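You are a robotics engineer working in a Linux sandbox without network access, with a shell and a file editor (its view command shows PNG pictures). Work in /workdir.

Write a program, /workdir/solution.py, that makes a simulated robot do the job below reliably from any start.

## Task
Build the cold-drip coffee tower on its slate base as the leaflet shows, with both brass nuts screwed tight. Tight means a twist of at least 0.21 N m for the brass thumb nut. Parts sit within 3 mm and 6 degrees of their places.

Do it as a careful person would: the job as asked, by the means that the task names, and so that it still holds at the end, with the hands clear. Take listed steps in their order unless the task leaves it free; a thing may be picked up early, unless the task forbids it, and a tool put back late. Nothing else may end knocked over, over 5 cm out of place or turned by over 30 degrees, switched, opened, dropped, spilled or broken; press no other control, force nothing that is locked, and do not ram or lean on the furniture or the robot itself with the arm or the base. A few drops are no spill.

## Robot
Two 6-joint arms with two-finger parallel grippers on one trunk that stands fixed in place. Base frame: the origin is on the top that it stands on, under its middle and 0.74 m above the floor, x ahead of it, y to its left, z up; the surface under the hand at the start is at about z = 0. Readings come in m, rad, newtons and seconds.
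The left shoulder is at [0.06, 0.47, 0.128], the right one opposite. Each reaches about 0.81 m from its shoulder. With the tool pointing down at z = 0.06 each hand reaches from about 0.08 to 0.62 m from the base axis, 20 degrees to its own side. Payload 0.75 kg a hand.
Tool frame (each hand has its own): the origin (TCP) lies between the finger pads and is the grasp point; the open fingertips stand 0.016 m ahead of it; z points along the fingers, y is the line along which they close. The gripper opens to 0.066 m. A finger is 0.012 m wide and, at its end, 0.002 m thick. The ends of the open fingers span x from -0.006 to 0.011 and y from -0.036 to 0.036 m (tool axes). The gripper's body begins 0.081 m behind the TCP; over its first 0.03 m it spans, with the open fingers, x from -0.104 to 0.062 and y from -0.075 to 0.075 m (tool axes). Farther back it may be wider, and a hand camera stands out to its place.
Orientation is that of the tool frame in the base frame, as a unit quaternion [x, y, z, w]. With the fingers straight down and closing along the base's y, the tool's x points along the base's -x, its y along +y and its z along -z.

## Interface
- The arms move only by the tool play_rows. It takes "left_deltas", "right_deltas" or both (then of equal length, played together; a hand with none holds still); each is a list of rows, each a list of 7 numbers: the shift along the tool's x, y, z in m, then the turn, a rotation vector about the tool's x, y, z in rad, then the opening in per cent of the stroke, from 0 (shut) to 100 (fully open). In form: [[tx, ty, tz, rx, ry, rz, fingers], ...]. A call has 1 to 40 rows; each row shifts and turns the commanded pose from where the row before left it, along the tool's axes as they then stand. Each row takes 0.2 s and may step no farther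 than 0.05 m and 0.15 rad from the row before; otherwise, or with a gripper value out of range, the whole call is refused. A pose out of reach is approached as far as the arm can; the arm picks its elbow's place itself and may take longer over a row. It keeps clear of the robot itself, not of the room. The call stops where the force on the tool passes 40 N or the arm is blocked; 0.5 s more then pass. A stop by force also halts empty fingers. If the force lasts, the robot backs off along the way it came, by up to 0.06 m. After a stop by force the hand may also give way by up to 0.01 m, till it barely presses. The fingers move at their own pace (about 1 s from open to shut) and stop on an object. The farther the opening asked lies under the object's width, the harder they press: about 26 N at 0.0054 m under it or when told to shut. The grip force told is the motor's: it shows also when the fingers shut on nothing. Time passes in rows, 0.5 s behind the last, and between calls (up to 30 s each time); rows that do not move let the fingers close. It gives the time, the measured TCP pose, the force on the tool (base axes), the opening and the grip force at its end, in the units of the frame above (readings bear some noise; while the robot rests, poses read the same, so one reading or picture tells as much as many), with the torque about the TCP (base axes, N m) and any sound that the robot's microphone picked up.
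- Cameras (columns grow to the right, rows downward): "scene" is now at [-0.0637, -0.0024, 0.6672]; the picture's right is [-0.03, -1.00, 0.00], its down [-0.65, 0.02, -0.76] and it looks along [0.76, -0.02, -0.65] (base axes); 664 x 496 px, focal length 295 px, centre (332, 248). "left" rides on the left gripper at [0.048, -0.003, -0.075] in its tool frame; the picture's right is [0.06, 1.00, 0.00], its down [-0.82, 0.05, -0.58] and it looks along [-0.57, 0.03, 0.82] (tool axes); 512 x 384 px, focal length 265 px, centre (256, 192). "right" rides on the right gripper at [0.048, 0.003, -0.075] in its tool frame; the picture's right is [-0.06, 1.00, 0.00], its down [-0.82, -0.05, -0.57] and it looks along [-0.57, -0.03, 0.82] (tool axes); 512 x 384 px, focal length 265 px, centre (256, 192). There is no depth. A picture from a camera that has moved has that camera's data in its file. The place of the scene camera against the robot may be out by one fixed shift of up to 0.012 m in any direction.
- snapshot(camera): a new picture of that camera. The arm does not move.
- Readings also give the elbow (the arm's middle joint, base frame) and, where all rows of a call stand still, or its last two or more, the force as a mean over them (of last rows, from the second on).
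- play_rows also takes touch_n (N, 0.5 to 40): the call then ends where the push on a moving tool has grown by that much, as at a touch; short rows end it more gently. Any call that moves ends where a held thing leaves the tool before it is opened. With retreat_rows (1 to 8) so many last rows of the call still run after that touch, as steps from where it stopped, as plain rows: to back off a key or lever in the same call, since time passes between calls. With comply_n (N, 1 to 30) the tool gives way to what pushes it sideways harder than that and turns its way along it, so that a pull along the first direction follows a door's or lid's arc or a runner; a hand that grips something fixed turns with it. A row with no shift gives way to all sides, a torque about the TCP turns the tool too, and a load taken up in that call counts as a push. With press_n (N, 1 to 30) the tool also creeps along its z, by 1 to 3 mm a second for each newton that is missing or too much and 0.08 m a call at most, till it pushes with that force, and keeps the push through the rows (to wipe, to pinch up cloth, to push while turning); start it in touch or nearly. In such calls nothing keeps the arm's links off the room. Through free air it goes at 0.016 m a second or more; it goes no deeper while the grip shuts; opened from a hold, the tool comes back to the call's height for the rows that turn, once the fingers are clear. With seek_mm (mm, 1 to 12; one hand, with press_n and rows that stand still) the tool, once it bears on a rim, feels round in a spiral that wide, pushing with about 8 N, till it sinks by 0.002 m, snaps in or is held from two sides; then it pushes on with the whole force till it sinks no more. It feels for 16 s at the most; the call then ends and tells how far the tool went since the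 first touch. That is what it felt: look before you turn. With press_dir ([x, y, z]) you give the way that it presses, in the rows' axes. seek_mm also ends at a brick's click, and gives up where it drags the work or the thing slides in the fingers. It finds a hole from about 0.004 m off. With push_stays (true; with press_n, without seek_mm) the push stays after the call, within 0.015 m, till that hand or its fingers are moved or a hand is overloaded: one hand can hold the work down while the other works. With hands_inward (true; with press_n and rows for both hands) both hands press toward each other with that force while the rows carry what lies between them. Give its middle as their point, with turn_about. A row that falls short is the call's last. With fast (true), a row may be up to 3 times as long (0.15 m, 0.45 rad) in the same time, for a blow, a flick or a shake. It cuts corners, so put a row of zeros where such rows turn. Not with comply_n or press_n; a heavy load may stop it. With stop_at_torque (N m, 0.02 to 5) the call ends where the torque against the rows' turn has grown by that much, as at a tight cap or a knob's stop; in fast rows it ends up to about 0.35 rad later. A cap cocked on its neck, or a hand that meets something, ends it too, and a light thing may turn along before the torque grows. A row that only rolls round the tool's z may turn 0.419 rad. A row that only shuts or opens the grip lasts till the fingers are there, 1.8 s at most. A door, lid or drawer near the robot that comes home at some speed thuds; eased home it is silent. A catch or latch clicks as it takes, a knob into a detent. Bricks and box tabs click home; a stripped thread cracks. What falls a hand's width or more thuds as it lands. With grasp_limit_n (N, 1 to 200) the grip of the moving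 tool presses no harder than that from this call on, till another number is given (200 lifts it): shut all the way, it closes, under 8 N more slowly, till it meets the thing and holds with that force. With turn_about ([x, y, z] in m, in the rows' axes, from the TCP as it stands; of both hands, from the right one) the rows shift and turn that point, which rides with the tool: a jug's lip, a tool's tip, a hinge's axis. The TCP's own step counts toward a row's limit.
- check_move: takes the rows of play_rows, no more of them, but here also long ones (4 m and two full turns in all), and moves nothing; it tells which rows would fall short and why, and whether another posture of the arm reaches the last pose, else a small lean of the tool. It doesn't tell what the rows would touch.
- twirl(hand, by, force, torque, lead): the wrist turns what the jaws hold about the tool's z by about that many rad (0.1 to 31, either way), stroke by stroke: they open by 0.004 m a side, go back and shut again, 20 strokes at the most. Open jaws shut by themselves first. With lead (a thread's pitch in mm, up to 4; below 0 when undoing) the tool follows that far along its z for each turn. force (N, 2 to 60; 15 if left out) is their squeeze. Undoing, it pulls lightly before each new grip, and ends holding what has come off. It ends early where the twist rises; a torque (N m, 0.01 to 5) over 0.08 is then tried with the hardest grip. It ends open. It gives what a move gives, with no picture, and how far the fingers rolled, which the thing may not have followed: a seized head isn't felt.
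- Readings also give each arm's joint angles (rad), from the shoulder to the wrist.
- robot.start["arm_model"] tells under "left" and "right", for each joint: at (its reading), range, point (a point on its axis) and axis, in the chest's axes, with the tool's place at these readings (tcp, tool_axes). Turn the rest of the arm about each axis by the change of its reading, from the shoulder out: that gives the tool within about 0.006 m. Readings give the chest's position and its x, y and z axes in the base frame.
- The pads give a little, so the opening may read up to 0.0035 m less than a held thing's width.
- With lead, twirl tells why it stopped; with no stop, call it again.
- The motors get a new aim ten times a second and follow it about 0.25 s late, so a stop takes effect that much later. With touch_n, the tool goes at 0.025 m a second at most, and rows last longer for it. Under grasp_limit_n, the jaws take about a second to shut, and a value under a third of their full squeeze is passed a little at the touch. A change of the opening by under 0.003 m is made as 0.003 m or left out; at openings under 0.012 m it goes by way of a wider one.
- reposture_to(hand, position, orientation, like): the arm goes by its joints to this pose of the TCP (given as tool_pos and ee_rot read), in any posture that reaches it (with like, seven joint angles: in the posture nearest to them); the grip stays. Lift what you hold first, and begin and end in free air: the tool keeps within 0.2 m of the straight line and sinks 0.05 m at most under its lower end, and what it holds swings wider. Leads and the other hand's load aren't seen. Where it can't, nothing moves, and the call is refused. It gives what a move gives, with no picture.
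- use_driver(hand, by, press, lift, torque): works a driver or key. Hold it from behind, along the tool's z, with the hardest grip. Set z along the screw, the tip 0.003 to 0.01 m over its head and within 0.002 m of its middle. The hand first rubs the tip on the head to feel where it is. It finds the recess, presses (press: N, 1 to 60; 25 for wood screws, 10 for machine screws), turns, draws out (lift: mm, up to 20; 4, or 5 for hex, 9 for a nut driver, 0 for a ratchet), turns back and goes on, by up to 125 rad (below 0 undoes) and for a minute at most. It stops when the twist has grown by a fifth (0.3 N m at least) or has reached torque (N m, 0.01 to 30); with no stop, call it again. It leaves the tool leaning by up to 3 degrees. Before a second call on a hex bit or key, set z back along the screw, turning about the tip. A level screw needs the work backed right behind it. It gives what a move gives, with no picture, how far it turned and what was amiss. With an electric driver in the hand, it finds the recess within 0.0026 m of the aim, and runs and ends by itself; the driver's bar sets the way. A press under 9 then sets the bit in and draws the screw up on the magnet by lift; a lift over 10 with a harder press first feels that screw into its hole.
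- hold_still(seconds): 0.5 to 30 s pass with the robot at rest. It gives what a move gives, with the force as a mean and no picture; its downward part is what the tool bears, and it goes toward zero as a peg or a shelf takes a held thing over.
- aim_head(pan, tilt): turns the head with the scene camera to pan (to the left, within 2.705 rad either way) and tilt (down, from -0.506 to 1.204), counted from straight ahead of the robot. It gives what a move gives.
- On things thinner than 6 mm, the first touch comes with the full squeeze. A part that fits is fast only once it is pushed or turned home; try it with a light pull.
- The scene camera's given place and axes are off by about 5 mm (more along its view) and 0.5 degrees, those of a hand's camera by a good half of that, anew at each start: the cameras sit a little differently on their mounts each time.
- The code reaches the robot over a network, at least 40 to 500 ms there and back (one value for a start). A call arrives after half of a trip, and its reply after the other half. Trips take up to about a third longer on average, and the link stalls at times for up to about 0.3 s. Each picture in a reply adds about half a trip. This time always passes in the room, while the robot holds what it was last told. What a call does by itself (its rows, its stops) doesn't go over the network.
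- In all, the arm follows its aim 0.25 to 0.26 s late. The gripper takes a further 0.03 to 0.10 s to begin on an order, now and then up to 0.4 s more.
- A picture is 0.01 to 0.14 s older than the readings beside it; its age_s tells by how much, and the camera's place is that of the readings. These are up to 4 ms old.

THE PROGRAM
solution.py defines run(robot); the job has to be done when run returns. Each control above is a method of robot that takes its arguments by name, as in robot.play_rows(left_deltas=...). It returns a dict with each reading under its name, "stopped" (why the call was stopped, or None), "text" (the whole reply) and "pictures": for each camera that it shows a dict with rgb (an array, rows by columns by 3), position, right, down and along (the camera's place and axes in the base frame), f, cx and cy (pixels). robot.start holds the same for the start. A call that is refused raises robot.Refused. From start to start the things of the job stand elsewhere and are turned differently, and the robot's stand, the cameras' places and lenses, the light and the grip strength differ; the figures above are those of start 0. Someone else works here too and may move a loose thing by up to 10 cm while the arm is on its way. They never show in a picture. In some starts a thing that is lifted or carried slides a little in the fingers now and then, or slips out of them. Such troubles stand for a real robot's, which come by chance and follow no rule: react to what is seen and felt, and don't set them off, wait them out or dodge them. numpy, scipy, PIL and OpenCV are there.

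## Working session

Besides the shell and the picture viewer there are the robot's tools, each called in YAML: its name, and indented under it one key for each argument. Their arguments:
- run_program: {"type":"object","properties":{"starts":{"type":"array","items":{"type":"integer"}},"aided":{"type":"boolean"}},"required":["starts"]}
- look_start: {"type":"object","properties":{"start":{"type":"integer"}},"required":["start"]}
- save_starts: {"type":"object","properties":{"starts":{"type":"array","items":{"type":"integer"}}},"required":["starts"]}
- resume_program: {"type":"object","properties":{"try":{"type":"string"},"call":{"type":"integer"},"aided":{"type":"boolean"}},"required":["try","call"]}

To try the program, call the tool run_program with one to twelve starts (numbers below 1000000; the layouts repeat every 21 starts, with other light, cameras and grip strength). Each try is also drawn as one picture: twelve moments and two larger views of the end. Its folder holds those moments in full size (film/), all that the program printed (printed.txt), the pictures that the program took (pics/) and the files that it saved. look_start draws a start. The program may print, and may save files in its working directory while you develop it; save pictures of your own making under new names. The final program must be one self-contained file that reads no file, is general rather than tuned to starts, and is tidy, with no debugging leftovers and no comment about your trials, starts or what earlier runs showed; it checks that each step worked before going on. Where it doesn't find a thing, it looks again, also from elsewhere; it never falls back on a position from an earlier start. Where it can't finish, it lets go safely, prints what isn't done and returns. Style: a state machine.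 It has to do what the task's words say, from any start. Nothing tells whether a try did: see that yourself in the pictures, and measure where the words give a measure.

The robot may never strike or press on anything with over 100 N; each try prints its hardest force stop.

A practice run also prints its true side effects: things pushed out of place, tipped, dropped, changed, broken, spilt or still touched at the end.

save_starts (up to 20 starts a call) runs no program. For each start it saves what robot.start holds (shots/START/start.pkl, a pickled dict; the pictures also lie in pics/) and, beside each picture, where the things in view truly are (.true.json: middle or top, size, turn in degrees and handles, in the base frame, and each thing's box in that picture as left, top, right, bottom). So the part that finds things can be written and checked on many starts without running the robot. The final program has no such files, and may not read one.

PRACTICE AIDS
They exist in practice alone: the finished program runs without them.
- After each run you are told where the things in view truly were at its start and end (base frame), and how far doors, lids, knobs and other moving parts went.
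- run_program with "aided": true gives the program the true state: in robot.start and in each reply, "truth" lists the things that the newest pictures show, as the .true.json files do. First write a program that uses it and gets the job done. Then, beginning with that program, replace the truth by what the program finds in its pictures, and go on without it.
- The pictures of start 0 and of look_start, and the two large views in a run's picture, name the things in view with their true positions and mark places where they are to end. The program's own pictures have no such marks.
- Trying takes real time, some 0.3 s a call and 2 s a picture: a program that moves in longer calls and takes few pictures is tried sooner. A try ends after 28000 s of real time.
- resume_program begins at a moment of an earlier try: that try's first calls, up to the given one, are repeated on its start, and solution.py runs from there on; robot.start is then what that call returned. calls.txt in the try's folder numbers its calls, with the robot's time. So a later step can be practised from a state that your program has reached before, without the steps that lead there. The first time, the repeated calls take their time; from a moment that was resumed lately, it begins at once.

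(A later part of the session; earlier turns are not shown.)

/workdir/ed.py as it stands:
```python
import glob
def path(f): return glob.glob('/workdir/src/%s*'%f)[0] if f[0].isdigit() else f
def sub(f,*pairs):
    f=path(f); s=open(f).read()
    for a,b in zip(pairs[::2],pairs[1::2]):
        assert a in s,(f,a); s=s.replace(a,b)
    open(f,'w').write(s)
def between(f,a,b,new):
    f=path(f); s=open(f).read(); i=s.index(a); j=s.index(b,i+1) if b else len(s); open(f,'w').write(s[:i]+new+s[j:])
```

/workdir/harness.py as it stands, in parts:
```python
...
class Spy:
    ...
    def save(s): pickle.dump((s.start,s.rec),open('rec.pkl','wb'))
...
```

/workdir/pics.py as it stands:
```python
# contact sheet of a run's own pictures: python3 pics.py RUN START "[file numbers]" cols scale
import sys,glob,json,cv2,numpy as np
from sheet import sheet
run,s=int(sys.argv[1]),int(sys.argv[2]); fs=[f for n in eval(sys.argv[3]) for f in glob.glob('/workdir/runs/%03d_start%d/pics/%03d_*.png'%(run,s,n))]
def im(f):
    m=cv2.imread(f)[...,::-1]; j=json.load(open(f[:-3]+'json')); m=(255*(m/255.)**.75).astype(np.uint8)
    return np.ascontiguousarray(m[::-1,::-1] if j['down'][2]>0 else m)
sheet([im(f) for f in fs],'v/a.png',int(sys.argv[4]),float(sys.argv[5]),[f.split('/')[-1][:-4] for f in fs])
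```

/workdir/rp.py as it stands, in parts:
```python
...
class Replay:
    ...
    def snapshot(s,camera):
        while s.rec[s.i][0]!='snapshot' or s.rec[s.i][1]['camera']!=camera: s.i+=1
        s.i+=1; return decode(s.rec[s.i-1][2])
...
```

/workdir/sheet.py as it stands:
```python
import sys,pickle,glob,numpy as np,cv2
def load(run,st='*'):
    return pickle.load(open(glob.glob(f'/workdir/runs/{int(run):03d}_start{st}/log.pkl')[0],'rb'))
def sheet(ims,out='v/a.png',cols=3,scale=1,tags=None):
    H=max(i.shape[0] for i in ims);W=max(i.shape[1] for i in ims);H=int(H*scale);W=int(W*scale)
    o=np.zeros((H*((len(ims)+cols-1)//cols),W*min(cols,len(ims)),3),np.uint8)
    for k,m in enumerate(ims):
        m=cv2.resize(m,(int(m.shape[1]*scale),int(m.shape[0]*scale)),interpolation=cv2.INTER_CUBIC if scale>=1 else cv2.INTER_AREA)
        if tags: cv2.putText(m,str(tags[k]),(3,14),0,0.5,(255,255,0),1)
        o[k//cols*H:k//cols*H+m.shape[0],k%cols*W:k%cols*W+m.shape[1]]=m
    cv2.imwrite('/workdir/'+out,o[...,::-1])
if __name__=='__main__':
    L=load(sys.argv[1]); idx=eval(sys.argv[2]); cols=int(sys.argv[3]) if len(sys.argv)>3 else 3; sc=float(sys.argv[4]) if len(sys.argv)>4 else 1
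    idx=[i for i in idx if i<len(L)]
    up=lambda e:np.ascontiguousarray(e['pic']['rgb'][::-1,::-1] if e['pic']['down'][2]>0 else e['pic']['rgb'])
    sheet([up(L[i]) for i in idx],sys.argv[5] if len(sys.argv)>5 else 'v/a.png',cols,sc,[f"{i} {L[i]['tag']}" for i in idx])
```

```bash
cd /workdir && cat src/45_planning.py src/27_kinds.py
```

```text
# ---------------------------------------------------------------- planning

LOOK_BACK = 70 * MM
HOVER = 7 * MM
LIFT = 50 * MM


def backed(pose, distance=LOOK_BACK):
    return pose @ frame((0, 0, -distance))


def strain(angles):
    """Grows as the wrist or the elbow comes straight and as joints near their limits."""
    nearness = np.exp(np.array([JOINT_LOW - angles, angles - JOINT_HIGH]) / (0.1, 0.05, 0.17, 0.3, 0.17, 0.1))
    return float((nearness * [(1, 1, 6, 1, 2, 1), (1, 1, 6, 1, 1, 1)]).sum() + 0.1 * angles[3] ** 2)


class Room:
    """How much room an arm, with its jaws that far open and perhaps a load, has among some things."""
    FAR = 30 * MM
    ARM_RADII = np.array([30, 35, 45, 58, 44, 44, 42, 30, 28, 28, 30, 42, 44, 44, 44, 44]) * MM

    def __init__(self, arm, things, opening, load=None):
        self.arm = arm
        self.things = [(thing.solid, inverse(thing.pose)) for thing in things]
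        self.centres = np.array([thing.centre for thing in things])
        self.radii = np.array([thing.solid.radius for thing in things])
        groups = [(GRIPPER.skin(13 * MM), 7 * MM)]
        for side, solid in FINGERS.items():
            tips, roots = solid.skin(3 * MM), solid.skin(8 * MM)
            groups += [(points + (0, side * opening / 2, 0), margin) for points, margin in
                       ((tips[tips[:, 2] > -10 * MM], 0), (roots[roots[:, 2] < -10 * MM], 2 * MM))]
        if load:
            groups.append((carry(load[1], load[0].skin(7 * MM)), 0))
        self.points = np.vstack([points for points, _ in groups])
        self.margins = np.concatenate([np.full(len(points), margin) for points, margin in groups] + [self.ARM_RADII])

    def gaps(self, angles):
        """The gap to the table and to each thing."""
        frames = self.arm.joints.frames(angles)
        upper_arm = carry(frames[1], np.linspace((0, 0, 0.17), (0.01, 0, 0.275), 4))
        forearm = np.linspace(frames[2][:3, 3], frames[3][:3, 3], 12)
        points = np.vstack([carry(frames[5], self.points), upper_arm, forearm])
        near = cdist(self.centres, points) - self.margins < self.radii[:, None] + self.FAR
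        return np.array([(points[:, 2] - self.margins).min()]
                        + [(solid.distance(carry(back, points[close])) - self.margins[close]).min()
                           for (solid, back), close in zip(self.things, near) if close.any()])

    def crowding(self, angles):
        gaps = self.gaps(angles)
        if gaps.min() <= -2 * MM:
            return np.inf
        return 3 * np.exp(-gaps / (3 * MM)).sum() + 0.3 * np.exp(-gaps / (10 * MM)).sum()

    def route(self, goal):
        """Joint readings from here to the goal, or None: up by the shoulder as little as will do, over and down."""
        start = self.arm.angles
        ends = [(angles, min(self.gaps(angles).min(), self.FAR)) for angles in (start, goal)]
        raises = (0, 0.1, 0.2, 0.35, 0.5, 0.75)

        @cache
        def leg(a, b, roomy):
            path = np.linspace(a, b, int(stride(np.array(a), b) / (12 * MM)) + 2)[1:]
            for angles in path[np.argsort(np.arange(len(path)) % 5)]:
                needed = min(roomy, *(min(gap, 0.6 * gap) - 1 * MM + 0.1 * stride(angles, end) for end, gap in ends))
                if self.gaps(angles).min() < needed:
                    return None
            return [*path[:-1][1::2], path[-1]]

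        def raised(angles, by):
            return tuple(np.maximum(angles - (0, by, 0, 0, 0, 0), np.minimum(angles, JOINT_LOW)))

        for roomy in (25 * MM, 12 * MM, 3 * MM):
            for first, last in sorted(product(raises, raises), key=sum):
                stops = [tuple(start), raised(start, first), raised(goal, last), tuple(goal)]
                legs = [(a, b, roomy) for a, b in zip(stops, stops[1:]) if a != b]
                if all(leg(*ends_of_leg) for ends_of_leg in legs[::2] + legs[1::2]):
                    return [angles for ends_of_leg in legs for angles in leg(*ends_of_leg)] or [goal]
        return None


class Visit:
    """A tool pose with the stages (pose, room) on the way to it and from it."""

    def __init__(self, arm, hold, pose, stages):
        self.arm, self.hold, self.pose, self.stages = arm, hold, pose, stages
        self.path = list(takewhile(lambda angles: angles is not None, (arm.solve(pose, 0) for pose, _ in stages)))
        smooth = len(self.path) == len(stages) and np.ptp(self.path, axis=0).max() < 1.5
        self.strain = max(map(strain, self.path)) if smooth else np.inf

    @cached_property
    def cost(self):
        return self.strain + max(room().crowding(angles) for angles, (_, room) in zip(self.path, self.stages))

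    def swinging(self, angles):
        """Grows with the wrist's roll on the way from these joint angles, which tips the load over."""
        change = angles - self.path[0]
        return 0.12 * (change[3] * np.cos(self.path[0][4]) + change[5]) ** 2


def cheapest(visits, limit=np.inf, extra=lambda visit: 0.0):
    best = None
    for visit in sorted(visits, key=lambda visit: visit.strain):
        if visit.strain < limit and visit.strain + extra(visit) < limit and visit.cost + extra(visit) < limit:
            best, limit = visit, visit.cost + extra(visit)
    return best


def viewpoints(room, point, distance):
    """Visits that have a point at that distance before the hand's camera, clear of the fingers."""
    aim = frame(-room.arm.camera.local[:3, 3] - distance * np.array([-0.32, 0, 0.95]))
    for bearing, lean, roll in product(range(0, 360, 20), range(-15, 110, 15), (0, 90, 155, -155, -90)):
        pose = frame(point, tool_axes(bearing * DEG, lean * DEG, roll * DEG)) @ aim
        if pose[2, 3] > 0.12:
            yield Visit(room.arm, None, pose, [(pose, lambda: room)])


class Place(Thing):
    """Where a part is to go, how far it sinks in there and what more will then stand round it."""

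    def __init__(self, kind, pose, sink, around=()):
        super().__init__(kind, pose)
        self.sink, self.around, self.puttings = sink, list(around), {}


class Seat(Place):
    """A step's place on the tower. It follows the base, and the parts that take it where these have strayed."""

    def __init__(self, base, step, built):
        super().__init__(step.kind, step.local, step.kind.sink)
        self.parent, self.thread = base, step.thread
        self.takers = [(built[k], inverse(STEPS[k].home) @ step.local) for k in step.under]

    @property
    def pose(self):
        ideal = self.outer @ self.local
        strays = [(part.pose @ local - ideal)[:3, 3] * (1, 1, 0) for part, local in self.takers]
        stray = np.mean(strays, axis=0) if strays else np.zeros(3)
        return shifted(ideal, unit(stray) * max(0.0, norm(stray) - 0.8 * MM))

    def has(self, part, depths=(0.0, 0.0)):
        """Whether the part sits here, or between two depths under here."""
        miss = part.centre - self.centre
        miss[2] += np.clip(-miss[2], *depths)
        turned_by = heading(part.pose[:, 0]) - heading(self.pose[:, 0])
        askew = 0 if self.kind.round else wrap(turned_by, 2 * np.pi / self.kind.folds)
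        return norm(miss) < 3 * MM and max(angle_between(part.pose[:3, 2], UP), abs(askew)) < 6 * DEG


@dataclass
class Way:
    cost: float = 16.0
    part: Thing = None
    taking: Visit = None
    place: Place = None
    source: Place = None
    puts: int = 0


def clearings(things):
    """Level spots on the table or on a board, the roomiest and handiest first."""
    cell = 10 * MM
    xs, ys = np.arange(0.16, 0.68, cell), np.arange(-0.5, 0.5, cell)
    tops = np.pad(np.zeros((len(xs) - 2, len(ys) - 2)), 1, constant_values=1)
    for thing in things:
        points = carry(thing.pose, thing.solid.skin(8 * MM))
        cells = np.clip(np.round((points[:, :2] - (xs[0], ys[0])) / cell), 0, np.array(tops.shape) - 1).astype(int)
        np.maximum.at(tops, tuple(cells.T), points[:, 2])
    level = (cv2.morphologyEx(tops, cv2.MORPH_GRADIENT, np.ones((2, 2))) < 3 * MM) & (tops < 12 * MM)
    room = cv2.distanceTransform(level.astype(np.uint8), cv2.DIST_L2, 5) * cell
    reach = cdist(lattice(xs, ys), np.array(list(SHOULDERS.values()))[:, :2]).min(1).reshape(tops.shape)
    worth = (room > 30 * MM) * (1 + np.minimum(room, 70 * MM) - 0.1 * np.abs(reach - 0.42))
    while worth.any():
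        x, y = np.unravel_index(worth.argmax(), worth.shape)
        yield np.array([xs[x], ys[y], tops[x, y]])
        cv2.circle(worth, (int(y), int(x)), 9, 0, -1)


class Planner:
    """Finds ways to take a part and to put it somewhere. It shuns tool poses like those that have failed."""

    def __init__(self, arms, part, things, shunned=()):
        self.arms, self.part, self.kind, self.shunned = arms, part, part.kind, shunned
        self.others = [thing for thing in things if thing is not part]
        self.known_takings = {}

    def rooms(self, arm, hold, around, *more):
        """Makers of the room with open jaws, among more things, and of the room with the part in the hand."""
        return (cache(lambda: Room(arm, [*around, *more], hold.opening)),
                cache(lambda: Room(arm, around, hold.width, (self.kind.solid, inverse(hold.local)))))

    def visit(self, arm, hold, pose, stages):
        visit = Visit(arm, hold, pose, stages)
        visit.strain += 2.5 * sum(norm(step_between(pose, failed) / spread(25, 22)) < 1 for failed in self.shunned)
        return visit

    def takings(self, arm, hold, part):
        if (arm, hold, part) not in self.known_takings:
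            empty, laden = self.rooms(arm, hold, self.others, part)
            poses = [part.pose @ turned_by @ hold.local for turned_by in self.kind.turns]
            visits = [self.visit(arm, hold, pose, [(pose, empty), (backed(pose, 20 * MM), empty), (backed(pose), empty),
                                                   (shifted(pose, UP * LIFT), laden)])
                      for pose in poses if pose[2, 2] < 0.1 and abs(pose[2, 1]) < 0.45]
            self.known_takings[arm, hold, part] = [visit for visit in visits if visit.strain < Way.cost]
        return self.known_takings[arm, hold, part]

    def puttings(self, arm, hold, place):
        if (arm, hold) not in place.puttings:
            empty, laden = self.rooms(arm, hold, self.others + place.around)
            poses = [place.pose @ turned_by @ hold.local for turned_by in self.kind.turns]
            hovers = [shifted(pose, UP * (place.sink + HOVER)) for pose in poses]
            visits = [self.visit(arm, hold, pose, [(hover, laden), (pose, empty), (backed(hover), laden),
                                                   (backed(pose), empty), (shifted(pose, UP * place.sink / 2), empty)])
                      for pose, hover in zip(poses, hovers) if pose[2, 2] < 0.3 and abs(pose[2, 1]) < 0.3]
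            place.puttings[arm, hold] = [visit for visit in visits if visit.strain < Way.cost]
        return place.puttings[arm, hold]

    def transfer(self, part, place, limit=Way.cost):
        """The best way to bring the part, as it lies, to a place; one without a taking if none is under the limit."""
        way = Way(limit)
        for hold, arm in product(sorted(self.kind.holds, key=lambda hold: hold.cost), self.arms):
            takings = self.takings(arm, hold, part) if hold.cost < way.cost else []
            easiest = cheapest(takings, way.cost - hold.cost)
            for side in (1, -1) if easiest else ():
                putting = cheapest([visit for visit in self.puttings(arm, hold, place) if side * visit.path[0][5] > 0],
                                   way.cost - hold.cost - easiest.cost)
                taking = putting and cheapest(takings, way.cost - hold.cost - putting.cost,
                                              lambda visit: putting.swinging(visit.path[0]))
                if taking:
                    cost = hold.cost + taking.cost + putting.cost + putting.swinging(taking.path[0])
                    way = Way(cost, part, taking, place)
        return way

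    def rests(self, away=0.0):
        """Places at least that far off where the part could be set down, with what speaks against each."""
        kind = self.kind
        attitudes = [(0.0, rot_z(k * 45 * DEG) @ kind.rest) for k in range(1 if kind.round else 2 * kind.folds)]
        if kind.name in ("dripper", "globe"):
            attitudes = []
        if kind.name in ("carafe", "beaker", "sieve", "nut", "dripper", "globe"):
            attitudes += [(2.0 * bool(attitudes), rot_z(k * 45 * DEG) @ rot_y(90 * DEG)) for k in range(8)]
        for spot in islice((spot for spot in clearings(self.others) if norm(spot - self.part.centre) > away), 14):
            for cost, axes in attitudes:
                rest = Place(kind, shifted(kind.solid.standing(spot, axes), UP * spot[2]), 8 * MM)
                if clearance(Thing(kind, shifted(rest.pose, UP * 5 * MM)), self.others) > 3 * MM:
                    yield cost, rest

    def relay(self, place, away=0.0):
        """The best way to set the part down where it can be brought to its place from, with the cost of both."""
        way = Way(2 * Way.cost)
        for cost, rest in self.rests(away):
            first = self.transfer(self.part, rest, min(Way.cost, way.cost - cost - 1.5))
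            if first.taking:
                second = self.transfer(rest, place, min(Way.cost, way.cost - cost - first.cost))
                first.cost += cost + second.cost
                way = first if second.taking else way
        return way


def clearance(thing, others):
    points = carry(thing.pose, thing.solid.skin(8 * MM))
    return min(other.solid.distance(carry(inverse(other.pose), points)).min() for other in others)


def steady_run(room, poses):
    """For each of a row of tool poses, whether the arm can work well there and go on smoothly to the next."""
    path = [room.arm.solve(pose, 0.05) for pose in poses]
    return [a is not None and b is not None and np.abs(a - b).max() < 0.35 and a[2] > 0.87 and strain(a) < 2
            and room.crowding(a) < 3 for a, b in zip(path, path[1:] + path[-1:])]


def leading(flags):
    return len(list(takewhile(bool, flags)))


def best_stroke(arms, nut, things):
    """The angle and the first visit of the widest sweep in which an arm can turn a nut that sits there."""
    found, step = [(0.0, None)], 6 * DEG
    for arm, hold in product(arms, NUT_HOLDS):
        room = Room(arm, things, hold.opening)
        poses = [frame(nut, rot_z(-k * step)) @ hold.local for k in range(-30, 30)]
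        fine = steady_run(room, poses)
        for first in np.flatnonzero(fine):
            visit = Visit(arm, hold, poses[first], [(backed(poses[first], back * MM), lambda room=room: room)
                                                    for back in (0, 25, 70)])
            found.append((min(leading(fine[first + 1:]) * step, 140 * DEG), visit))
    return next(pair for pair in best(found, len(found)) if not pair[1] or pair[1].cost < 6)


# ---------------------------------------------------------------- kinds of parts and how to hold them

PAD, TIP = np.array([[3.0, 0.0, 8.0], [8.3, 0.0, 15.8]]) * MM


@dataclass(eq=False)
class Hold:
    local: np.ndarray  # the tool in the part's frame
    width: float
    cost: float = 0.0
    slack: float = 14 * MM

    @property
    def opening(self):
        return min(self.width + self.slack, FULL_OPEN)


def holds(spot, low, high, width, leans, cost=0.0, blind=0.0):
    """Holds across a band between two heights (mm), with the fingertips kept short of its far end.

    It costs blind more where the camera is on the low side and cannot look down on the part.
    """
    found = []
    for lean in np.array(leans) * DEG:
        tips = 2 + 8 * abs(np.cos(lean)) + 5.3 * abs(np.sin(lean))
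        height = max((low + high) / 2, low + tips) if abs(lean) < 100 * DEG else min((low + high) / 2, high - tips)
        awkward = (max(0, min(abs(lean), np.pi - abs(lean)) - 35 * DEG) / (45 * DEG)) ** 2
        found += [Hold(frame(np.array([*spot, height]) * MM, tool_axes(0, lean, roll)) @ frame(-PAD), width * MM,
                       cost + awkward + extra) for roll, extra in ((0, blind), (np.pi, 0))]
    return found


def round_holds(low, high, width, cost=0.0):
    leans = (0, 12, 24, 33, 42, 50, 57, 62, 75, 90, 105, 120, 135, 150, 170)
    return holds((0, 0), low, high, width, leans, cost, 1.2)


def also_snug(wide):
    """These holds, and the same with the jaws barely open, for tight corners."""
    return wide + [Hold(hold.local, hold.width, hold.cost + 0.8, 8 * MM) for hold in wide]


# The nut is turned from deeper between the pads, where the jaws can slip round it without losing it.
NUT_HOLDS = [Hold(shifted(hold.local, (6 * MM * hold.local[0, 2], 0, 0)), hold.width, slack=12 * MM)
             for hold in holds((0, 0), 3, 19, 27.8, (42, 50, 57, 64))]


@dataclass(eq=False)
class Kind:
    name: str
    solid: Solid
    colours: str
    holds: list = ()
    sink: float = 0.0  # how far it goes down into or over what takes it; none for what stays flat on the table
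    folds: int = 24  # in how many turns about its z it looks the same; 24 stands for round

    @property
    def round(self):
        return self.folds == 24

    @property
    def rest(self):
        return rot_y(np.pi / 2) if self.name == "post" else np.eye(3)

    @property
    def spine(self):
        """The axis that comes to lie midway between the jaws."""
        return np.eye(3)[0 if self.folds == 2 else 2]

    @property
    def turns(self):
        return [frame(axes=rot_z(k * 2 * np.pi / self.folds)) for k in range(self.folds)]

    def doubt(self, mm):
        """Standard deviations for the pose of such a thing whose place is known to about that many millimetres."""
        if not self.sink:
            return spread((mm, mm, 0), (0, 0, 0.6 * mm))
        return spread((mm, mm, mm / 2), mm * (1.2 if self.round else 0.5))


KINDS = {kind.name: kind for kind in (
    Kind("base", BASE, "slate", folds=2),
    Kind("frame board", FRAME_BOARD, "birch", folds=1),
    Kind("glassware board", GLASS_BOARD, "birch", folds=1),
    Kind("leaflet", LEAFLET, "china", folds=1),
    Kind("post", POST, "cherry", holds((0, 0), 70, 90, 19.6, (58, 66, 75, 85, 95, 110, 125), blind=4), 19 * MM, 4),
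    Kind("wide shelf", WIDE_SHELF, "cherry", holds((-60, 0), -4, 10, 32, (25, 29, 32, 36, 40, 45))
         + holds((-60, 0), -4, 10, 32, (52,), blind=2) + holds((43, 0), -0.5, 10, 32, (10, 20, 30), 0.5), 104 * MM, 2),
    Kind("narrow shelf", NARROW_SHELF, "cherry", holds((-58, 0), -4, 10, 32, (10, 25, 35, 45, 55), 0.3)
         + holds((-35, 0), -0.5, 10, 32, (0, 12, 25, 35, 45)), 24 * MM, 2),
    Kind("carafe", CARAFE, "amber", round_holds(22, 41, 55.8) + round_holds(53, 63, 45.5, 1.5), 6 * MM),
    Kind("funnel", FUNNEL, "china", round_holds(15, 29.6, 52.2), 18 * MM),
    Kind("beaker", BEAKER, "glass", round_holds(33, 45.5, 57.6), 33 * MM),
    Kind("sieve", SIEVE, "steel black china", round_holds(30.7, 39.7, 49.6), 31 * MM),
    Kind("spreader", SPREADER, "black", round_holds(11.5, 24, 14.8) + round_holds(1, 16, 43.8, 3), 8 * MM),
    Kind("nut", NUT, "brass", also_snug(round_holds(3, 19, 27.8)), 7 * MM),
    Kind("dripper", DRIPPER, "brass", also_snug(round_holds(29, 43.9, 35.4)), 29 * MM),
    Kind("globe", GLOBE, "blue", round_holds(28, 46, 55.4), 12 * MM),
    Kind("stopper", STOPPER, "cherry", round_holds(11.7, 24.3, 14.8) + round_holds(1, 16, 43.8, 3), 7 * MM))}


NUT_TRAVEL, NUT_PITCH, TIGHT = 7.4 * MM, 1.25 * MM, 0.21


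class Step:
    """Where a part goes in the base's frame (mm), and the numbers of the earlier steps whose parts take it.

    A nut is set on higher up, from where it is screwed home.
    """

    def __init__(self, name, x, z, *under):
        self.kind, self.home, self.under = KINDS[name], frame((x * MM, 0, z * MM)), under
        self.thread = NUT_TRAVEL if name == "nut" else 0.0
        self.local = shifted(self.home, UP * self.thread)
        self.play = self.kind.doubt(0.2 if name in ("post", "nut") else 1)


# The leaflet's order.
STEPS = [Step("post", POST_X, 26.2), Step("post", -POST_X, 26.2), Step("carafe", 0, 20.8), Step("funnel", 0, 68.2, 2),
         Step("wide shelf", 0, 126.8, 0, 1), Step("beaker", 0, 105.2, 4), Step("sieve", 0, 121, 5),
         Step("spreader", 0, 153.9, 6), Step("narrow shelf", 0, 206.8, 0, 1), Step("nut", POST_X, 216.6, 0),
         Step("nut", -POST_X, 216.6, 1), Step("dripper", 0, 189, 8), Step("globe", 0, 221, 11),
         Step("stopper", 0, 281.8, 12)]
```

```bash
cd /workdir && grep snapshot runs/036_start64/calls.txt | awk '$1>330{printf "%s ",$1}'; ls runs/036_start64/pics | grep png | tr '\n' ' ' | sed 's/.png//g' | cut -c1-2500; ls runs/036_start64/film
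```

```text
333 338 340 346 348 350 364 366 368 374 376 378 392 394 396 402 404 406 419 424 426 432 434 436 452 456 458 464 467 469 479 481 483 485 486 488 490 495 497 499 509 513 515 521 545 569 595 615 639 661 689 716 731 735 737 742 744 746 754 759 761 772 796 814 836 858 888 916 937 941 943 950 952 954 969 972 974 980 982 984 993 996 998 1004 1006 1008 1020 000_left 000_right 000_scene 002_scene 007_scene 010_left 013_left 016_left 019_left 021_left 024_left 029_right 032_right 035_right 038_right 042_left 045_left 050_right 053_right 056_right 058_right 084_scene 086_right 090_left 093_left 095_left 1002_left 1005_left 1012_left 1014_left 1016_left 1031_left 1034_left 1036_left 1042_left 1044_left 1046_left 1055_left 1058_left 1060_left 1066_left 1069_left 1071_left 1083_left 120_scene 122_right 126_left 128_left 131_left 144_scene 146_right 150_left 152_left 154_left 173_scene 175_right 178_left 181_left 183_left 203_scene 205_right 208_left 212_right 214_right 220_right 222_right 224_right 238_right 240_right 243_right 253_right 255_right 257_right 273_right 277_left 279_left 284_left 286_left 288_left 299_left 301_left 303_left 311_left 313_left 319_left 321_left 323_left 336_left 340_right 342_right 349_right 351_right 353_right 376_right 381_left 384_left 390_left 392_left 394_left 409_left 411_left 413_left 419_left 421_left 423_left 438_left 440_left 442_left 448_left 450_left 452_left 466_left 471_right 473_right 479_right 481_right 483_right 500_right 505_left 507_left 513_left 516_left 518_left 528_left 530_left 532_left 534_left 535_scene 537_left 539_left 544_left 546_left 548_left 558_left 562_right 565_right 571_right 596_right 621_right 648_right 668_right 693_right 716_right 744_right 772_right 787_right 792_left 794_left 799_left 801_left 803_left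 811_left 816_right 818_right 829_right 854_right 873_right 895_right 918_right 948_right 977_right 998_right 
00_0s.png
01_62s.png
02_158s.png
03_362s.png
04_524s.png
05_759s.png
06_1051s.png
07_1295s.png
08_1594s.png
09_2187s.png
10_2709s.png
11_3214s.png
```

resume_program:
  try: "036_start64"
  call: 480
  aided: true

```text
start 64: the program ran to its end; ended at 1496 s after 1 calls; force stops 0; side effects: none; picture: runs/043_start64/film.png
truly, at the start (base frame, m): slate tower base middle [0.509, -0.001, 0.013], turned -63.0 degrees; cherry post middle [0.541, -0.436, 0.026], turned 104.0 degrees; cherry post middle [0.529, -0.387, 0.026], turned 104.0 degrees; wide tower shelf middle [0.519, -0.317, 0.021], turned -166.0 degrees; narrow tower shelf middle [0.499, -0.24, 0.021], turned -166.0 degrees; amber glass carafe middle [0.413, 0.163, 0.04], turned -106.0 degrees; china funnel middle [0.66, -0.005, 0.015], turned 147.0 degrees; glass brewing beaker middle [0.437, 0.266, 0.032], turned 92.0 degrees; steel coffee sieve middle [0.527, 0.269, 0.029], turned 92.0 degrees; drip spreader middle [0.616, 0.174, 0.022], turned 92.0 degrees; brass dripper middle [0.524, 0.367, 0.031], turned 92.0 degrees; blue water globe middle [0.432, 0.39, 0.042], turned -73.0 degrees; cherry globe stopper middle [0.609, 0.37, 0.022], turned 92.0 degrees; brass thumb nut middle [0.613, 0.242, 0.017], turned 92.0 degrees; brass thumb nut middle [0.6, 0.292, 0.017], turned 55.0 degrees; coffee tower leaflet middle [0.217, -0.026, 0.133], turned 92.0 degrees
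truly, at the end (base frame, m): slate tower base middle [0.461, -0.063, 0.013], turned 4.0 degrees; cherry post middle [0.526, -0.058, 0.119], turned 4.0 degrees; cherry post middle [0.396, -0.068, 0.119], turned 3.0 degrees; wide tower shelf middle [0.461, -0.063, 0.132], turned -176.0 degrees; narrow tower shelf middle [0.461, -0.063, 0.212], turned -177.0 degrees; amber glass carafe middle [0.46, -0.062, 0.052], turned -120.0 degrees; china funnel middle [0.46, -0.062, 0.083], turned 92.0 degrees; glass brewing beaker middle [0.461, -0.063, 0.128], turned -39.0 degrees; steel coffee sieve middle [0.461, -0.063, 0.141], turned 109.0 degrees; drip spreader middle [0.461, -0.062, 0.166], turned 95.0 degrees; brass dripper middle [0.524, 0.367, 0.031], turned 92.0 degrees; blue water globe middle [0.432, 0.39, 0.042], turned -73.0 degrees; brass thumb nut middle [0.613, 0.242, 0.017], turned 92.0 degrees; brass thumb nut middle [0.329, 0.365, 0.014], turned -1.0 degrees; tower glassware board middle [0.522, 0.269, 0.021], turned 92.0 degrees; coffee tower leaflet middle [0.217, -0.026, 0.133], turned 92.0 degrees
[('carafe', [0.46, -0.062, 0.052], 0), ('funnel', [0.46, -0.062, 0.083], 0)] [0.6, -1.0, -3.3] [0.693, 0.068, 0.0, 1.677, -0.148, 1.613, 2.37]
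```

resume_program:
  try: "036_start64"
  call: 755
  aided: true

```text
start 64: the program ran to its end; ended at 2362 s after 1 calls; force stops 0; side effects: none; picture: runs/044_start64/film.png
truly, at the start (base frame, m): slate tower base middle [0.509, -0.001, 0.013], turned -63.0 degrees; cherry post middle [0.541, -0.436, 0.026], turned 104.0 degrees; cherry post middle [0.529, -0.387, 0.026], turned 104.0 degrees; wide tower shelf middle [0.519, -0.317, 0.021], turned -166.0 degrees; narrow tower shelf middle [0.499, -0.24, 0.021], turned -166.0 degrees; amber glass carafe middle [0.413, 0.163, 0.04], turned -106.0 degrees; china funnel middle [0.66, -0.005, 0.015], turned 147.0 degrees; glass brewing beaker middle [0.437, 0.266, 0.032], turned 92.0 degrees; steel coffee sieve middle [0.527, 0.269, 0.029], turned 92.0 degrees; drip spreader middle [0.616, 0.174, 0.022], turned 92.0 degrees; brass dripper middle [0.524, 0.367, 0.031], turned 92.0 degrees; blue water globe middle [0.432, 0.39, 0.042], turned -73.0 degrees; cherry globe stopper middle [0.609, 0.37, 0.022], turned 92.0 degrees; brass thumb nut middle [0.613, 0.242, 0.017], turned 92.0 degrees; brass thumb nut middle [0.6, 0.292, 0.017], turned 55.0 degrees; coffee tower leaflet middle [0.217, -0.026, 0.133], turned 92.0 degrees
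truly, at the end (base frame, m): slate tower base middle [0.461, -0.063, 0.013], turned 4.0 degrees; cherry post middle [0.396, -0.068, 0.119], turned 4.0 degrees; wide tower shelf middle [0.461, -0.063, 0.132], turned -176.0 degrees; narrow tower shelf middle [0.46, -0.063, 0.212], turned -176.0 degrees; amber glass carafe middle [0.46, -0.064, 0.055], turned -123.0 degrees; china funnel middle [0.461, -0.059, 0.085], turned 95.0 degrees; glass brewing beaker middle [0.46, -0.062, 0.128], turned -40.0 degrees; steel coffee sieve middle [0.46, -0.062, 0.141], turned 109.0 degrees; drip spreader middle [0.459, -0.062, 0.166], turned 95.0 degrees; brass dripper middle [0.524, 0.367, 0.031], turned 92.0 degrees; blue water globe middle [0.432, 0.39, 0.042], turned -73.0 degrees; cherry globe stopper middle [0.609, 0.37, 0.022], turned 92.0 degrees; brass thumb nut middle [0.396, -0.068, 0.233], turned 126.0 degrees; brass thumb nut middle [0.525, -0.059, 0.226], turned 34.0 degrees; small red t-shirt middle [0.529, -0.73, 0.039], its own corners (two of the hem, then the upper outer ends) [[0.574, -0.723, 0.007], [0.533, -0.718, 0.005], [0.48, -0.659, 0.005], [0.552, -0.831, 0.005]], the middle of its top edge [0.476, -0.746, 0.011], 20% lying open; wash tray middle [0.525, -0.737, 0.016], turned 92.0 degrees
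[('carafe', [0.46, -0.064, 0.055], 8), ('funnel', [0.461, -0.059, 0.085], 8)] [5.1, 3.9, 3.1] [-0.614, -0.133, 0.0, 1.449, 0.059, 1.81, -0.103]
```

```bash
cd /workdir && python3 pics.py 036 64 "[558,571,668,787,799,811,829,918,998]" 3 1
```

```text
(no output)
```

View /workdir/v/a.png

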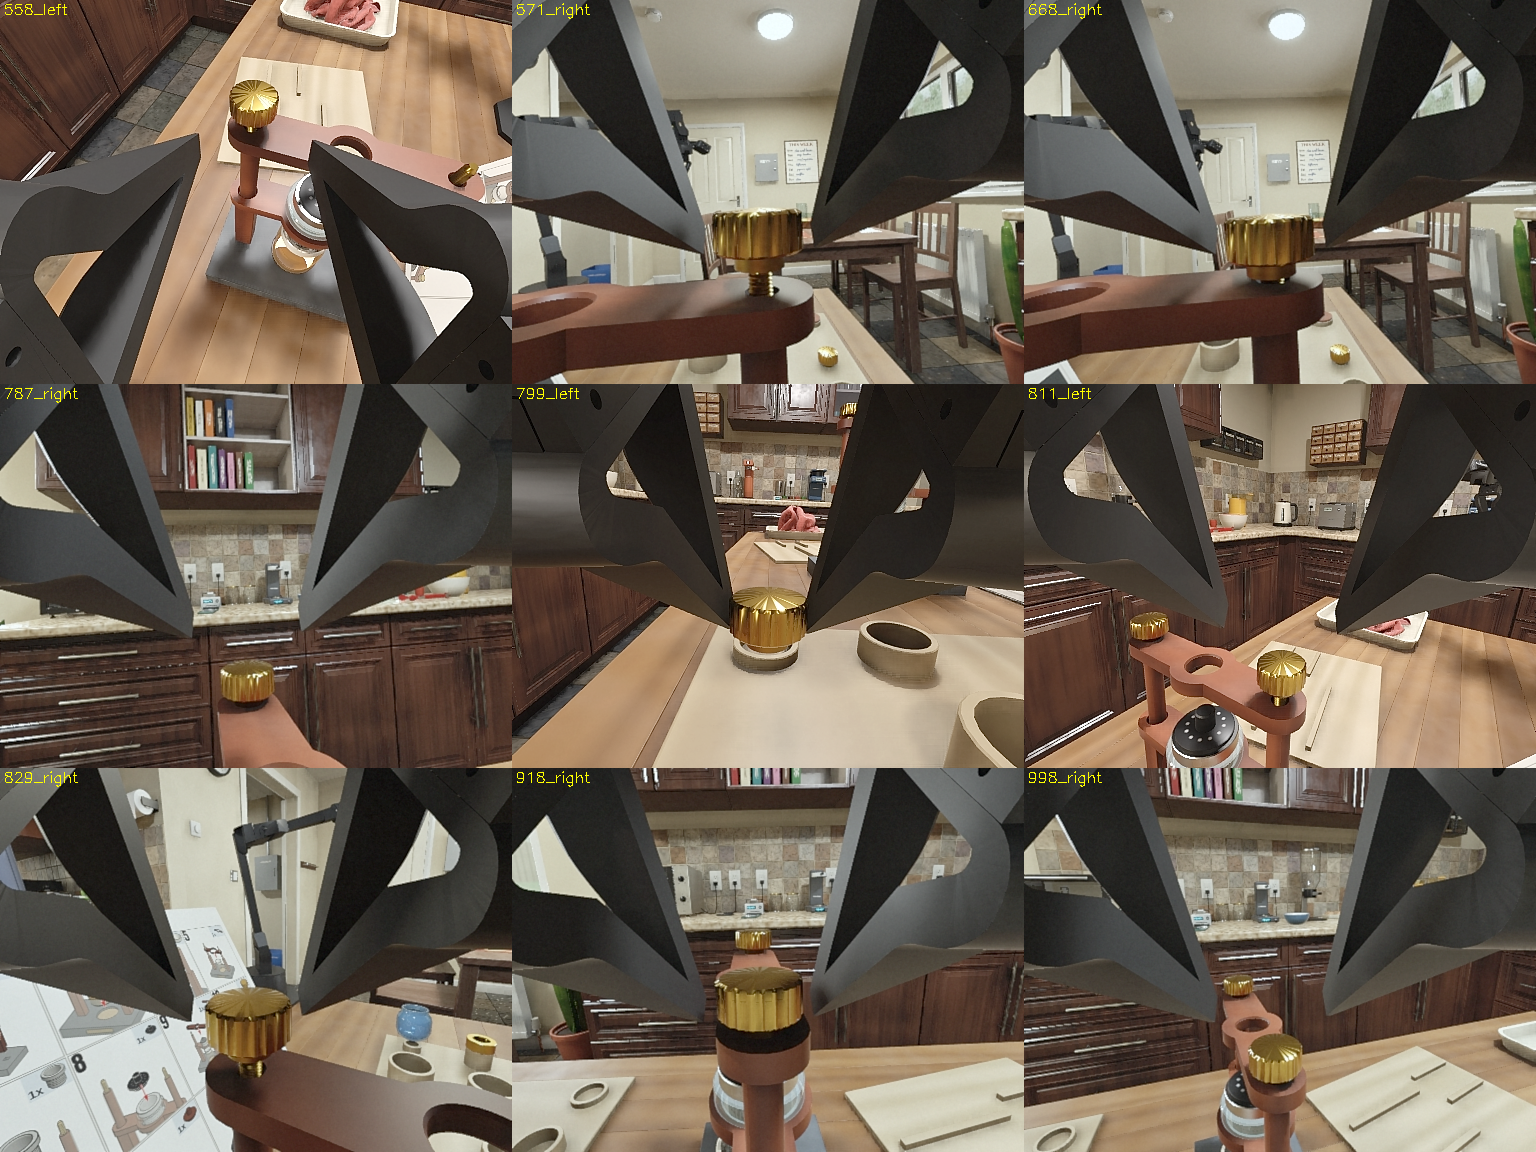

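resume_program:
  try: "036_start64"
  call: 513
  aided: true

```text
start 64: the program ran to its end; ended at 1592 s after 1 calls; force stops 0; side effects: none; picture: runs/045_start64/film.png
truly, at the start (base frame, m): slate tower base middle [0.509, -0.001, 0.013], turned -63.0 degrees; cherry post middle [0.541, -0.436, 0.026], turned 104.0 degrees; cherry post middle [0.529, -0.387, 0.026], turned 104.0 degrees; wide tower shelf middle [0.519, -0.317, 0.021], turned -166.0 degrees; narrow tower shelf middle [0.499, -0.24, 0.021], turned -166.0 degrees; amber glass carafe middle [0.413, 0.163, 0.04], turned -106.0 degrees; china funnel middle [0.66, -0.005, 0.015], turned 147.0 degrees; glass brewing beaker middle [0.437, 0.266, 0.032], turned 92.0 degrees; steel coffee sieve middle [0.527, 0.269, 0.029], turned 92.0 degrees; drip spreader middle [0.616, 0.174, 0.022], turned 92.0 degrees; brass dripper middle [0.524, 0.367, 0.031], turned 92.0 degrees; blue water globe middle [0.432, 0.39, 0.042], turned -73.0 degrees; cherry globe stopper middle [0.609, 0.37, 0.022], turned 92.0 degrees; brass thumb nut middle [0.613, 0.242, 0.017], turned 92.0 degrees; brass thumb nut middle [0.6, 0.292, 0.017], turned 55.0 degrees; coffee tower leaflet middle [0.217, -0.026, 0.133], turned 92.0 degrees
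truly, at the end (base frame, m): slate tower base middle [0.461, -0.063, 0.013], turned 4.0 degrees; cherry post middle [0.525, -0.058, 0.119], turned 4.0 degrees; cherry post middle [0.396, -0.068, 0.119], turned 3.0 degrees; wide tower shelf middle [0.461, -0.063, 0.132], turned -176.0 degrees; narrow tower shelf middle [0.461, -0.063, 0.212], turned -176.0 degrees; amber glass carafe middle [0.46, -0.062, 0.052], turned -120.0 degrees; china funnel middle [0.46, -0.062, 0.083], turned 92.0 degrees; glass brewing beaker middle [0.461, -0.063, 0.128], turned -39.0 degrees; steel coffee sieve middle [0.461, -0.062, 0.141], turned 109.0 degrees; drip spreader middle [0.46, -0.062, 0.166], turned 95.0 degrees; brass dripper middle [0.524, 0.367, 0.031], turned 92.0 degrees; blue water globe middle [0.432, 0.39, 0.042], turned -73.0 degrees; cherry globe stopper middle [0.609, 0.37, 0.022], turned 92.0 degrees; brass thumb nut middle [0.613, 0.242, 0.017], turned 92.0 degrees; brass thumb nut middle [0.525, -0.058, 0.233], turned 48.0 degrees; tower frame board middle [0.522, -0.332, 0.008], turned 104.0 degrees
[('carafe', [0.46, -0.062, 0.052], 0), ('funnel', [0.46, -0.062, 0.083], 0)] [4.9, 3.9, 2.6] [-0.737, -0.175, 0.0, 1.477, 0.059, 1.869, -0.099]
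```

```bash
cd /workdir && python3 -c "
from PIL import Image
import glob
fs=sorted(glob.glob('runs/036_start64/film/*'))[7:11]
ims=[Image.open(f).convert('RGB') for f in fs]
print([i.size for i in ims])
w,h=ims[0].size
o=Image.new('RGB',(2*w,2*h))
for k,i in enumerate(ims): o.paste(i,(k%2*w,k//2*h))
o.save('v/a.png')
"
```

```text
[(640, 400), (640, 400), (640, 400), (640, 400)]
```

View /workdir/v/a.png

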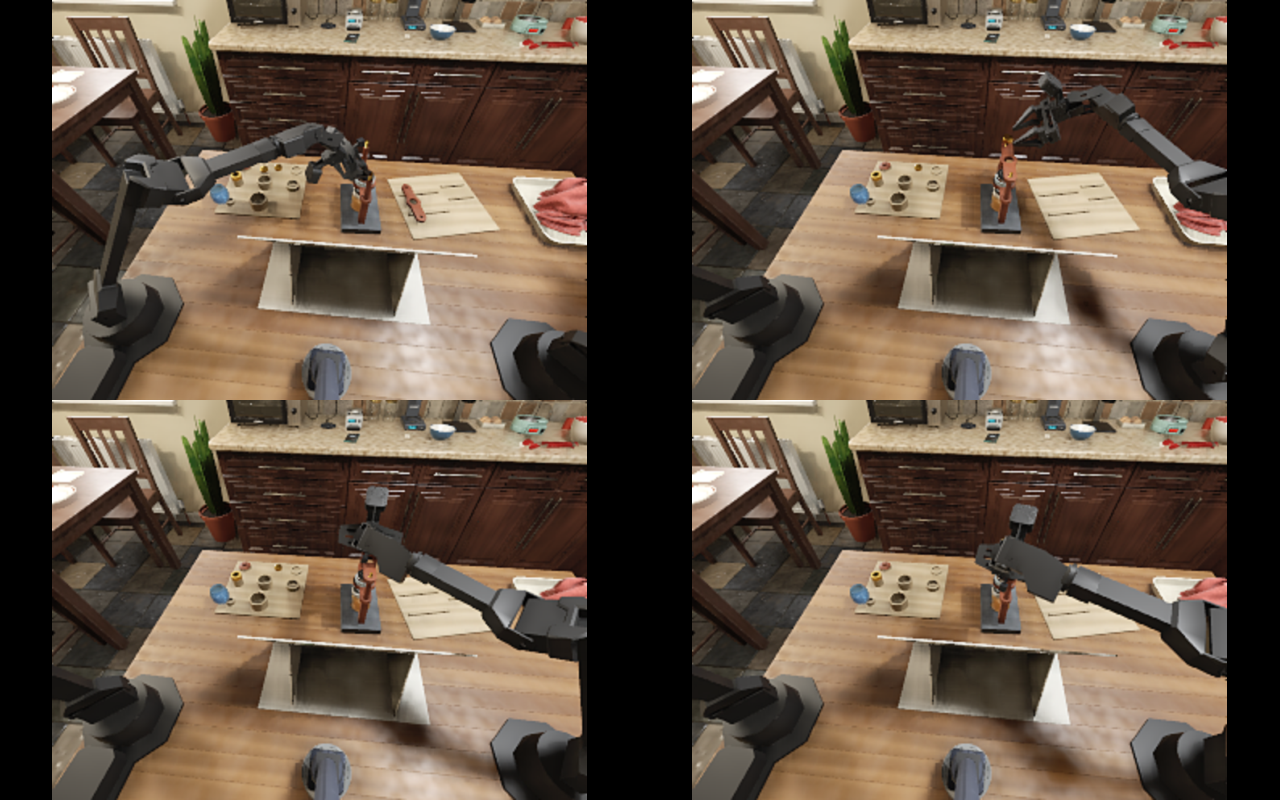

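resume_program:
  try: "036_start64"
  call: 640
  aided: true

```text
start 64: the program ran to its end; ended at 2030 s after 1 calls; force stops 0; side effects: none; picture: runs/046_start64/film.png
truly, at the start (base frame, m): slate tower base middle [0.509, -0.001, 0.013], turned -63.0 degrees; cherry post middle [0.541, -0.436, 0.026], turned 104.0 degrees; cherry post middle [0.529, -0.387, 0.026], turned 104.0 degrees; wide tower shelf middle [0.519, -0.317, 0.021], turned -166.0 degrees; narrow tower shelf middle [0.499, -0.24, 0.021], turned -166.0 degrees; amber glass carafe middle [0.413, 0.163, 0.04], turned -106.0 degrees; china funnel middle [0.66, -0.005, 0.015], turned 147.0 degrees; glass brewing beaker middle [0.437, 0.266, 0.032], turned 92.0 degrees; steel coffee sieve middle [0.527, 0.269, 0.029], turned 92.0 degrees; drip spreader middle [0.616, 0.174, 0.022], turned 92.0 degrees; brass dripper middle [0.524, 0.367, 0.031], turned 92.0 degrees; blue water globe middle [0.432, 0.39, 0.042], turned -73.0 degrees; cherry globe stopper middle [0.609, 0.37, 0.022], turned 92.0 degrees; brass thumb nut middle [0.613, 0.242, 0.017], turned 92.0 degrees; brass thumb nut middle [0.6, 0.292, 0.017], turned 55.0 degrees; coffee tower leaflet middle [0.217, -0.026, 0.133], turned 92.0 degrees
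truly, at the end (base frame, m): slate tower base middle [0.461, -0.063, 0.013], turned 4.0 degrees; cherry post middle [0.526, -0.058, 0.119], turned 2.0 degrees; cherry post middle [0.396, -0.068, 0.119], turned 2.0 degrees; wide tower shelf middle [0.461, -0.063, 0.132], turned -176.0 degrees; narrow tower shelf middle [0.461, -0.062, 0.212], turned -176.0 degrees; amber glass carafe middle [0.46, -0.064, 0.056], turned -124.0 degrees; china funnel middle [0.46, -0.059, 0.086], turned 95.0 degrees; glass brewing beaker middle [0.462, -0.062, 0.128], turned -40.0 degrees; steel coffee sieve middle [0.461, -0.062, 0.141], turned 109.0 degrees; drip spreader middle [0.461, -0.062, 0.166], turned 95.0 degrees; brass dripper middle [0.524, 0.367, 0.031], turned 92.0 degrees; blue water globe middle [0.432, 0.39, 0.042], turned -73.0 degrees; cherry globe stopper middle [0.609, 0.37, 0.022], turned 92.0 degrees; brass thumb nut middle [0.613, 0.242, 0.017], turned 92.0 degrees; brass thumb nut middle [0.526, -0.058, 0.227], turned -65.0 degrees; coffee tower leaflet middle [0.217, -0.026, 0.133], turned 92.0 degrees
[('carafe', [0.46, -0.064, 0.056], 9), ('funnel', [0.46, -0.059, 0.086], 9)] [3.2, 3.2, 1.6] [-0.737, -0.176, 0.0, 1.478, 0.059, 1.869, -0.099]
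```

```bash
cd /workdir && sed -n 513,733p runs/036_start64/calls.txt | awk '{d=$2-p; p=$2; printf "%s:%.1f%s ", $1, d, ($4=="snapshot"?"S\n":"")}'; cat nuts.py; cat tilts.py
```

```text
513:1591.4S
 514:3.0 515:0.4S
 516:2.2 517:2.7 518:1.9 519:1.4 520:1.7 521:0.3S
 522:3.0 523:2.7 524:1.7 525:9.8 526:1.7 527:4.7 528:1.9 529:9.6 530:1.3 531:1.7 532:4.4 533:2.7 534:1.7 535:8.9 536:1.2 537:1.7 538:4.7 539:1.2 540:1.7 541:10.3 542:1.2 543:1.7 544:4.5 545:0.3S
 546:2.2 547:10.3 548:1.2 549:1.7 550:4.7 551:2.6 552:1.7 553:9.3 554:1.2 555:1.7 556:4.7 557:1.3 558:1.6 559:9.7 560:1.5 561:1.7 562:4.4 563:1.3 564:1.7 565:9.4 566:1.3 567:1.7 568:4.4 569:0.4S
 570:3.0 571:2.7 572:2.6 573:2.7 574:1.7 575:10.2 576:1.7 577:4.7 578:2.6 579:2.7 580:2.7 581:1.9 582:9.8 583:1.7 584:4.6 585:1.9 586:10.1 587:1.3 588:1.6 589:4.5 590:1.6 591:10.3 592:1.3 593:1.9 594:4.6 595:0.4S
 596:2.0 597:10.1 598:1.2 599:1.7 600:4.5 601:1.8 602:9.9 603:1.3 604:1.6 605:4.5 606:1.3 607:1.8 608:9.9 609:1.7 610:4.7 611:1.8 612:10.3 613:1.7 614:4.6 615:0.4S
 616:3.0 617:2.7 618:1.9 619:10.2 620:1.3 621:1.6 622:4.7 623:2.7 624:1.8 625:8.5 626:1.3 627:1.7 628:4.5 629:1.8 630:9.9 631:1.3 632:1.6 633:4.5 634:1.9 635:10.6 636:1.3 637:1.7 638:4.4 639:0.4S
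 640:1.6 641:1.8 642:8.9 643:1.7 644:4.6 645:1.9 646:9.9 647:1.3 648:1.6 649:4.5 650:1.7 651:4.5 652:1.7 653:2.7 654:2.6 655:2.7 656:1.7 657:10.5 658:1.2 659:1.7 660:2.5 661:0.3S
 662:3.0 663:2.6 664:1.7 665:6.5 666:2.3 667:1.2 668:1.7 669:2.7 670:2.6 671:2.7 672:2.7 673:1.7 674:1.8 675:7.1 676:1.3 677:1.7 678:4.6 679:2.7 680:1.7 681:1.3 682:1.7 683:4.1 684:2.6 685:1.7 686:7.7 687:1.6 688:2.7 689:0.4S
 690:2.9 691:1.7 692:6.7 693:1.2 694:1.7 695:2.5 696:1.8 697:2.2 698:4.5 699:1.2 700:1.7 701:4.5 702:2.6 703:1.7 704:1.8 705:1.7 706:3.9 707:2.6 708:2.7 709:2.7 710:2.7 711:1.8 712:7.7 713:1.3 714:1.6 715:2.7 716:0.3S
 717:3.0 718:1.6 719:1.8 720:6.8 721:1.3 722:1.7 723:2.6 724:2.7 725:2.7 726:1.8 727:6.9 728:1.3 729:1.6 730:3.9 731:0.4S
 732:10.5 733:2.9 # python3 nuts.py RUN: last strokes of each nut
import re,glob,sys,pickle,os
for f in sorted(glob.glob('runs/%03d_*/log.txt'%int(sys.argv[1]))):
    d=f[:-7]; st,rec=pickle.load(open(d+'rec.pkl','rb')); n0=min(int(x[1:-4]) for x in os.listdir(d+'st') if x[0]=='j')
    ends=[int(l.split()[0]) for l in open(f) if 'ACCEPT nut' in l]; a=0
    for e in ends:
        s='';g=0
        for i,(n,k,r) in enumerate(rec,n0+1):
            if a<i<=e and 'stop_at_torque' in k:
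                t=k['stop_at_torque']; h='left' if 'left_deltas' in k else 'right'; g=r[h+'_finger_force']
                s+={0.06:'.r',0.35:'-X'}.get(t,'oT')[bool(r['stopped'])]
        print(d[14:],h[0],'%.0fN'%g,s); a=e
import re,glob,sys,collections
K=collections.defaultdict(list)
for f in sorted(glob.glob('runs/%03d_*/log.txt'%int(sys.argv[1]))):
    seen=set(); n=0
    for l in open(f):
        if '=====' in l: n=0; put='PUT' in l
        m=re.match(r' *(\d+) fit (\d+) sup ([\d.]+) len (\d+) \| [\d.]+ (.*) tilt ([\d.]+) err \[(.*?)\] ttilt (\d+) grasp',l)
        if m and m[2] not in seen:
            seen.add(m[2]); n+=1; e=[float(x) for x in m[7].split()]
            if put and n==2: K[m[5]].append('%s#%s:%.0f/%s,z%.1f,%s'%(f.split('/')[1][9:],m[2],float(m[6]),m[8],e[2],m[3][1:]))
for k,v in K.items(): print(k,*v)
```

```bash
cd /workdir && cat > solution.py <<'E'
import sys; sys.path.insert(0,'/workdir')
import ed
def run(robot):
    s=robot.start
    r=robot.snapshot(camera='scene'); t=r['truth']; t=t['things'] if isinstance(t,dict) else t
    print([(x['name'][-6:],x['centre'],x.get('tilt')) for x in t if x['name'][-6:] in('carafe','r base')],s.get('right_force'),s.get('right_wrist_torque'),s.get('stopped'),s.get('right_gripper_width'))
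E
```

```text
(no output)
```

resume_program:
  try: "036_start64"
  call: 577
  aided: true

```text
start 64: the program ran to its end; ended at 1801 s after 1 calls; force stops 0; side effects: none; picture: runs/047_start64/film.png
truly, at the start (base frame, m): slate tower base middle [0.509, -0.001, 0.013], turned -63.0 degrees; cherry post middle [0.541, -0.436, 0.026], turned 104.0 degrees; cherry post middle [0.529, -0.387, 0.026], turned 104.0 degrees; wide tower shelf middle [0.519, -0.317, 0.021], turned -166.0 degrees; narrow tower shelf middle [0.499, -0.24, 0.021], turned -166.0 degrees; amber glass carafe middle [0.413, 0.163, 0.04], turned -106.0 degrees; china funnel middle [0.66, -0.005, 0.015], turned 147.0 degrees; glass brewing beaker middle [0.437, 0.266, 0.032], turned 92.0 degrees; steel coffee sieve middle [0.527, 0.269, 0.029], turned 92.0 degrees; drip spreader middle [0.616, 0.174, 0.022], turned 92.0 degrees; brass dripper middle [0.524, 0.367, 0.031], turned 92.0 degrees; blue water globe middle [0.432, 0.39, 0.042], turned -73.0 degrees; cherry globe stopper middle [0.609, 0.37, 0.022], turned 92.0 degrees; brass thumb nut middle [0.613, 0.242, 0.017], turned 92.0 degrees; brass thumb nut middle [0.6, 0.292, 0.017], turned 55.0 degrees; coffee tower leaflet middle [0.217, -0.026, 0.133], turned 92.0 degrees
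truly, at the end (base frame, m): slate tower base middle [0.461, -0.063, 0.013], turned 4.0 degrees; cherry post middle [0.526, -0.058, 0.119], turned 2.0 degrees; cherry post middle [0.396, -0.068, 0.119], turned 2.0 degrees; wide tower shelf middle [0.461, -0.063, 0.132], turned -176.0 degrees; narrow tower shelf middle [0.461, -0.062, 0.212], turned -176.0 degrees; amber glass carafe middle [0.46, -0.062, 0.052], turned -120.0 degrees; china funnel middle [0.46, -0.062, 0.083], turned 92.0 degrees; glass brewing beaker middle [0.461, -0.063, 0.128], turned -39.0 degrees; steel coffee sieve middle [0.461, -0.063, 0.141], turned 109.0 degrees; drip spreader middle [0.461, -0.062, 0.166], turned 95.0 degrees; brass dripper middle [0.524, 0.367, 0.031], turned 92.0 degrees; blue water globe middle [0.432, 0.39, 0.042], turned -73.0 degrees; cherry globe stopper middle [0.609, 0.37, 0.022], turned 92.0 degrees; brass thumb nut middle [0.613, 0.242, 0.017], turned 92.0 degrees; brass thumb nut middle [0.526, -0.058, 0.23], turned -93.0 degrees; coffee tower leaflet middle [0.217, -0.026, 0.133], turned 92.0 degrees
[('r base', [0.461, -0.063, 0.013], 0), ('carafe', [0.46, -0.062, 0.052], 0)] [-11.2, -5.3, -3.2] [0.13, -0.08, -0.17] None 0.0403
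```

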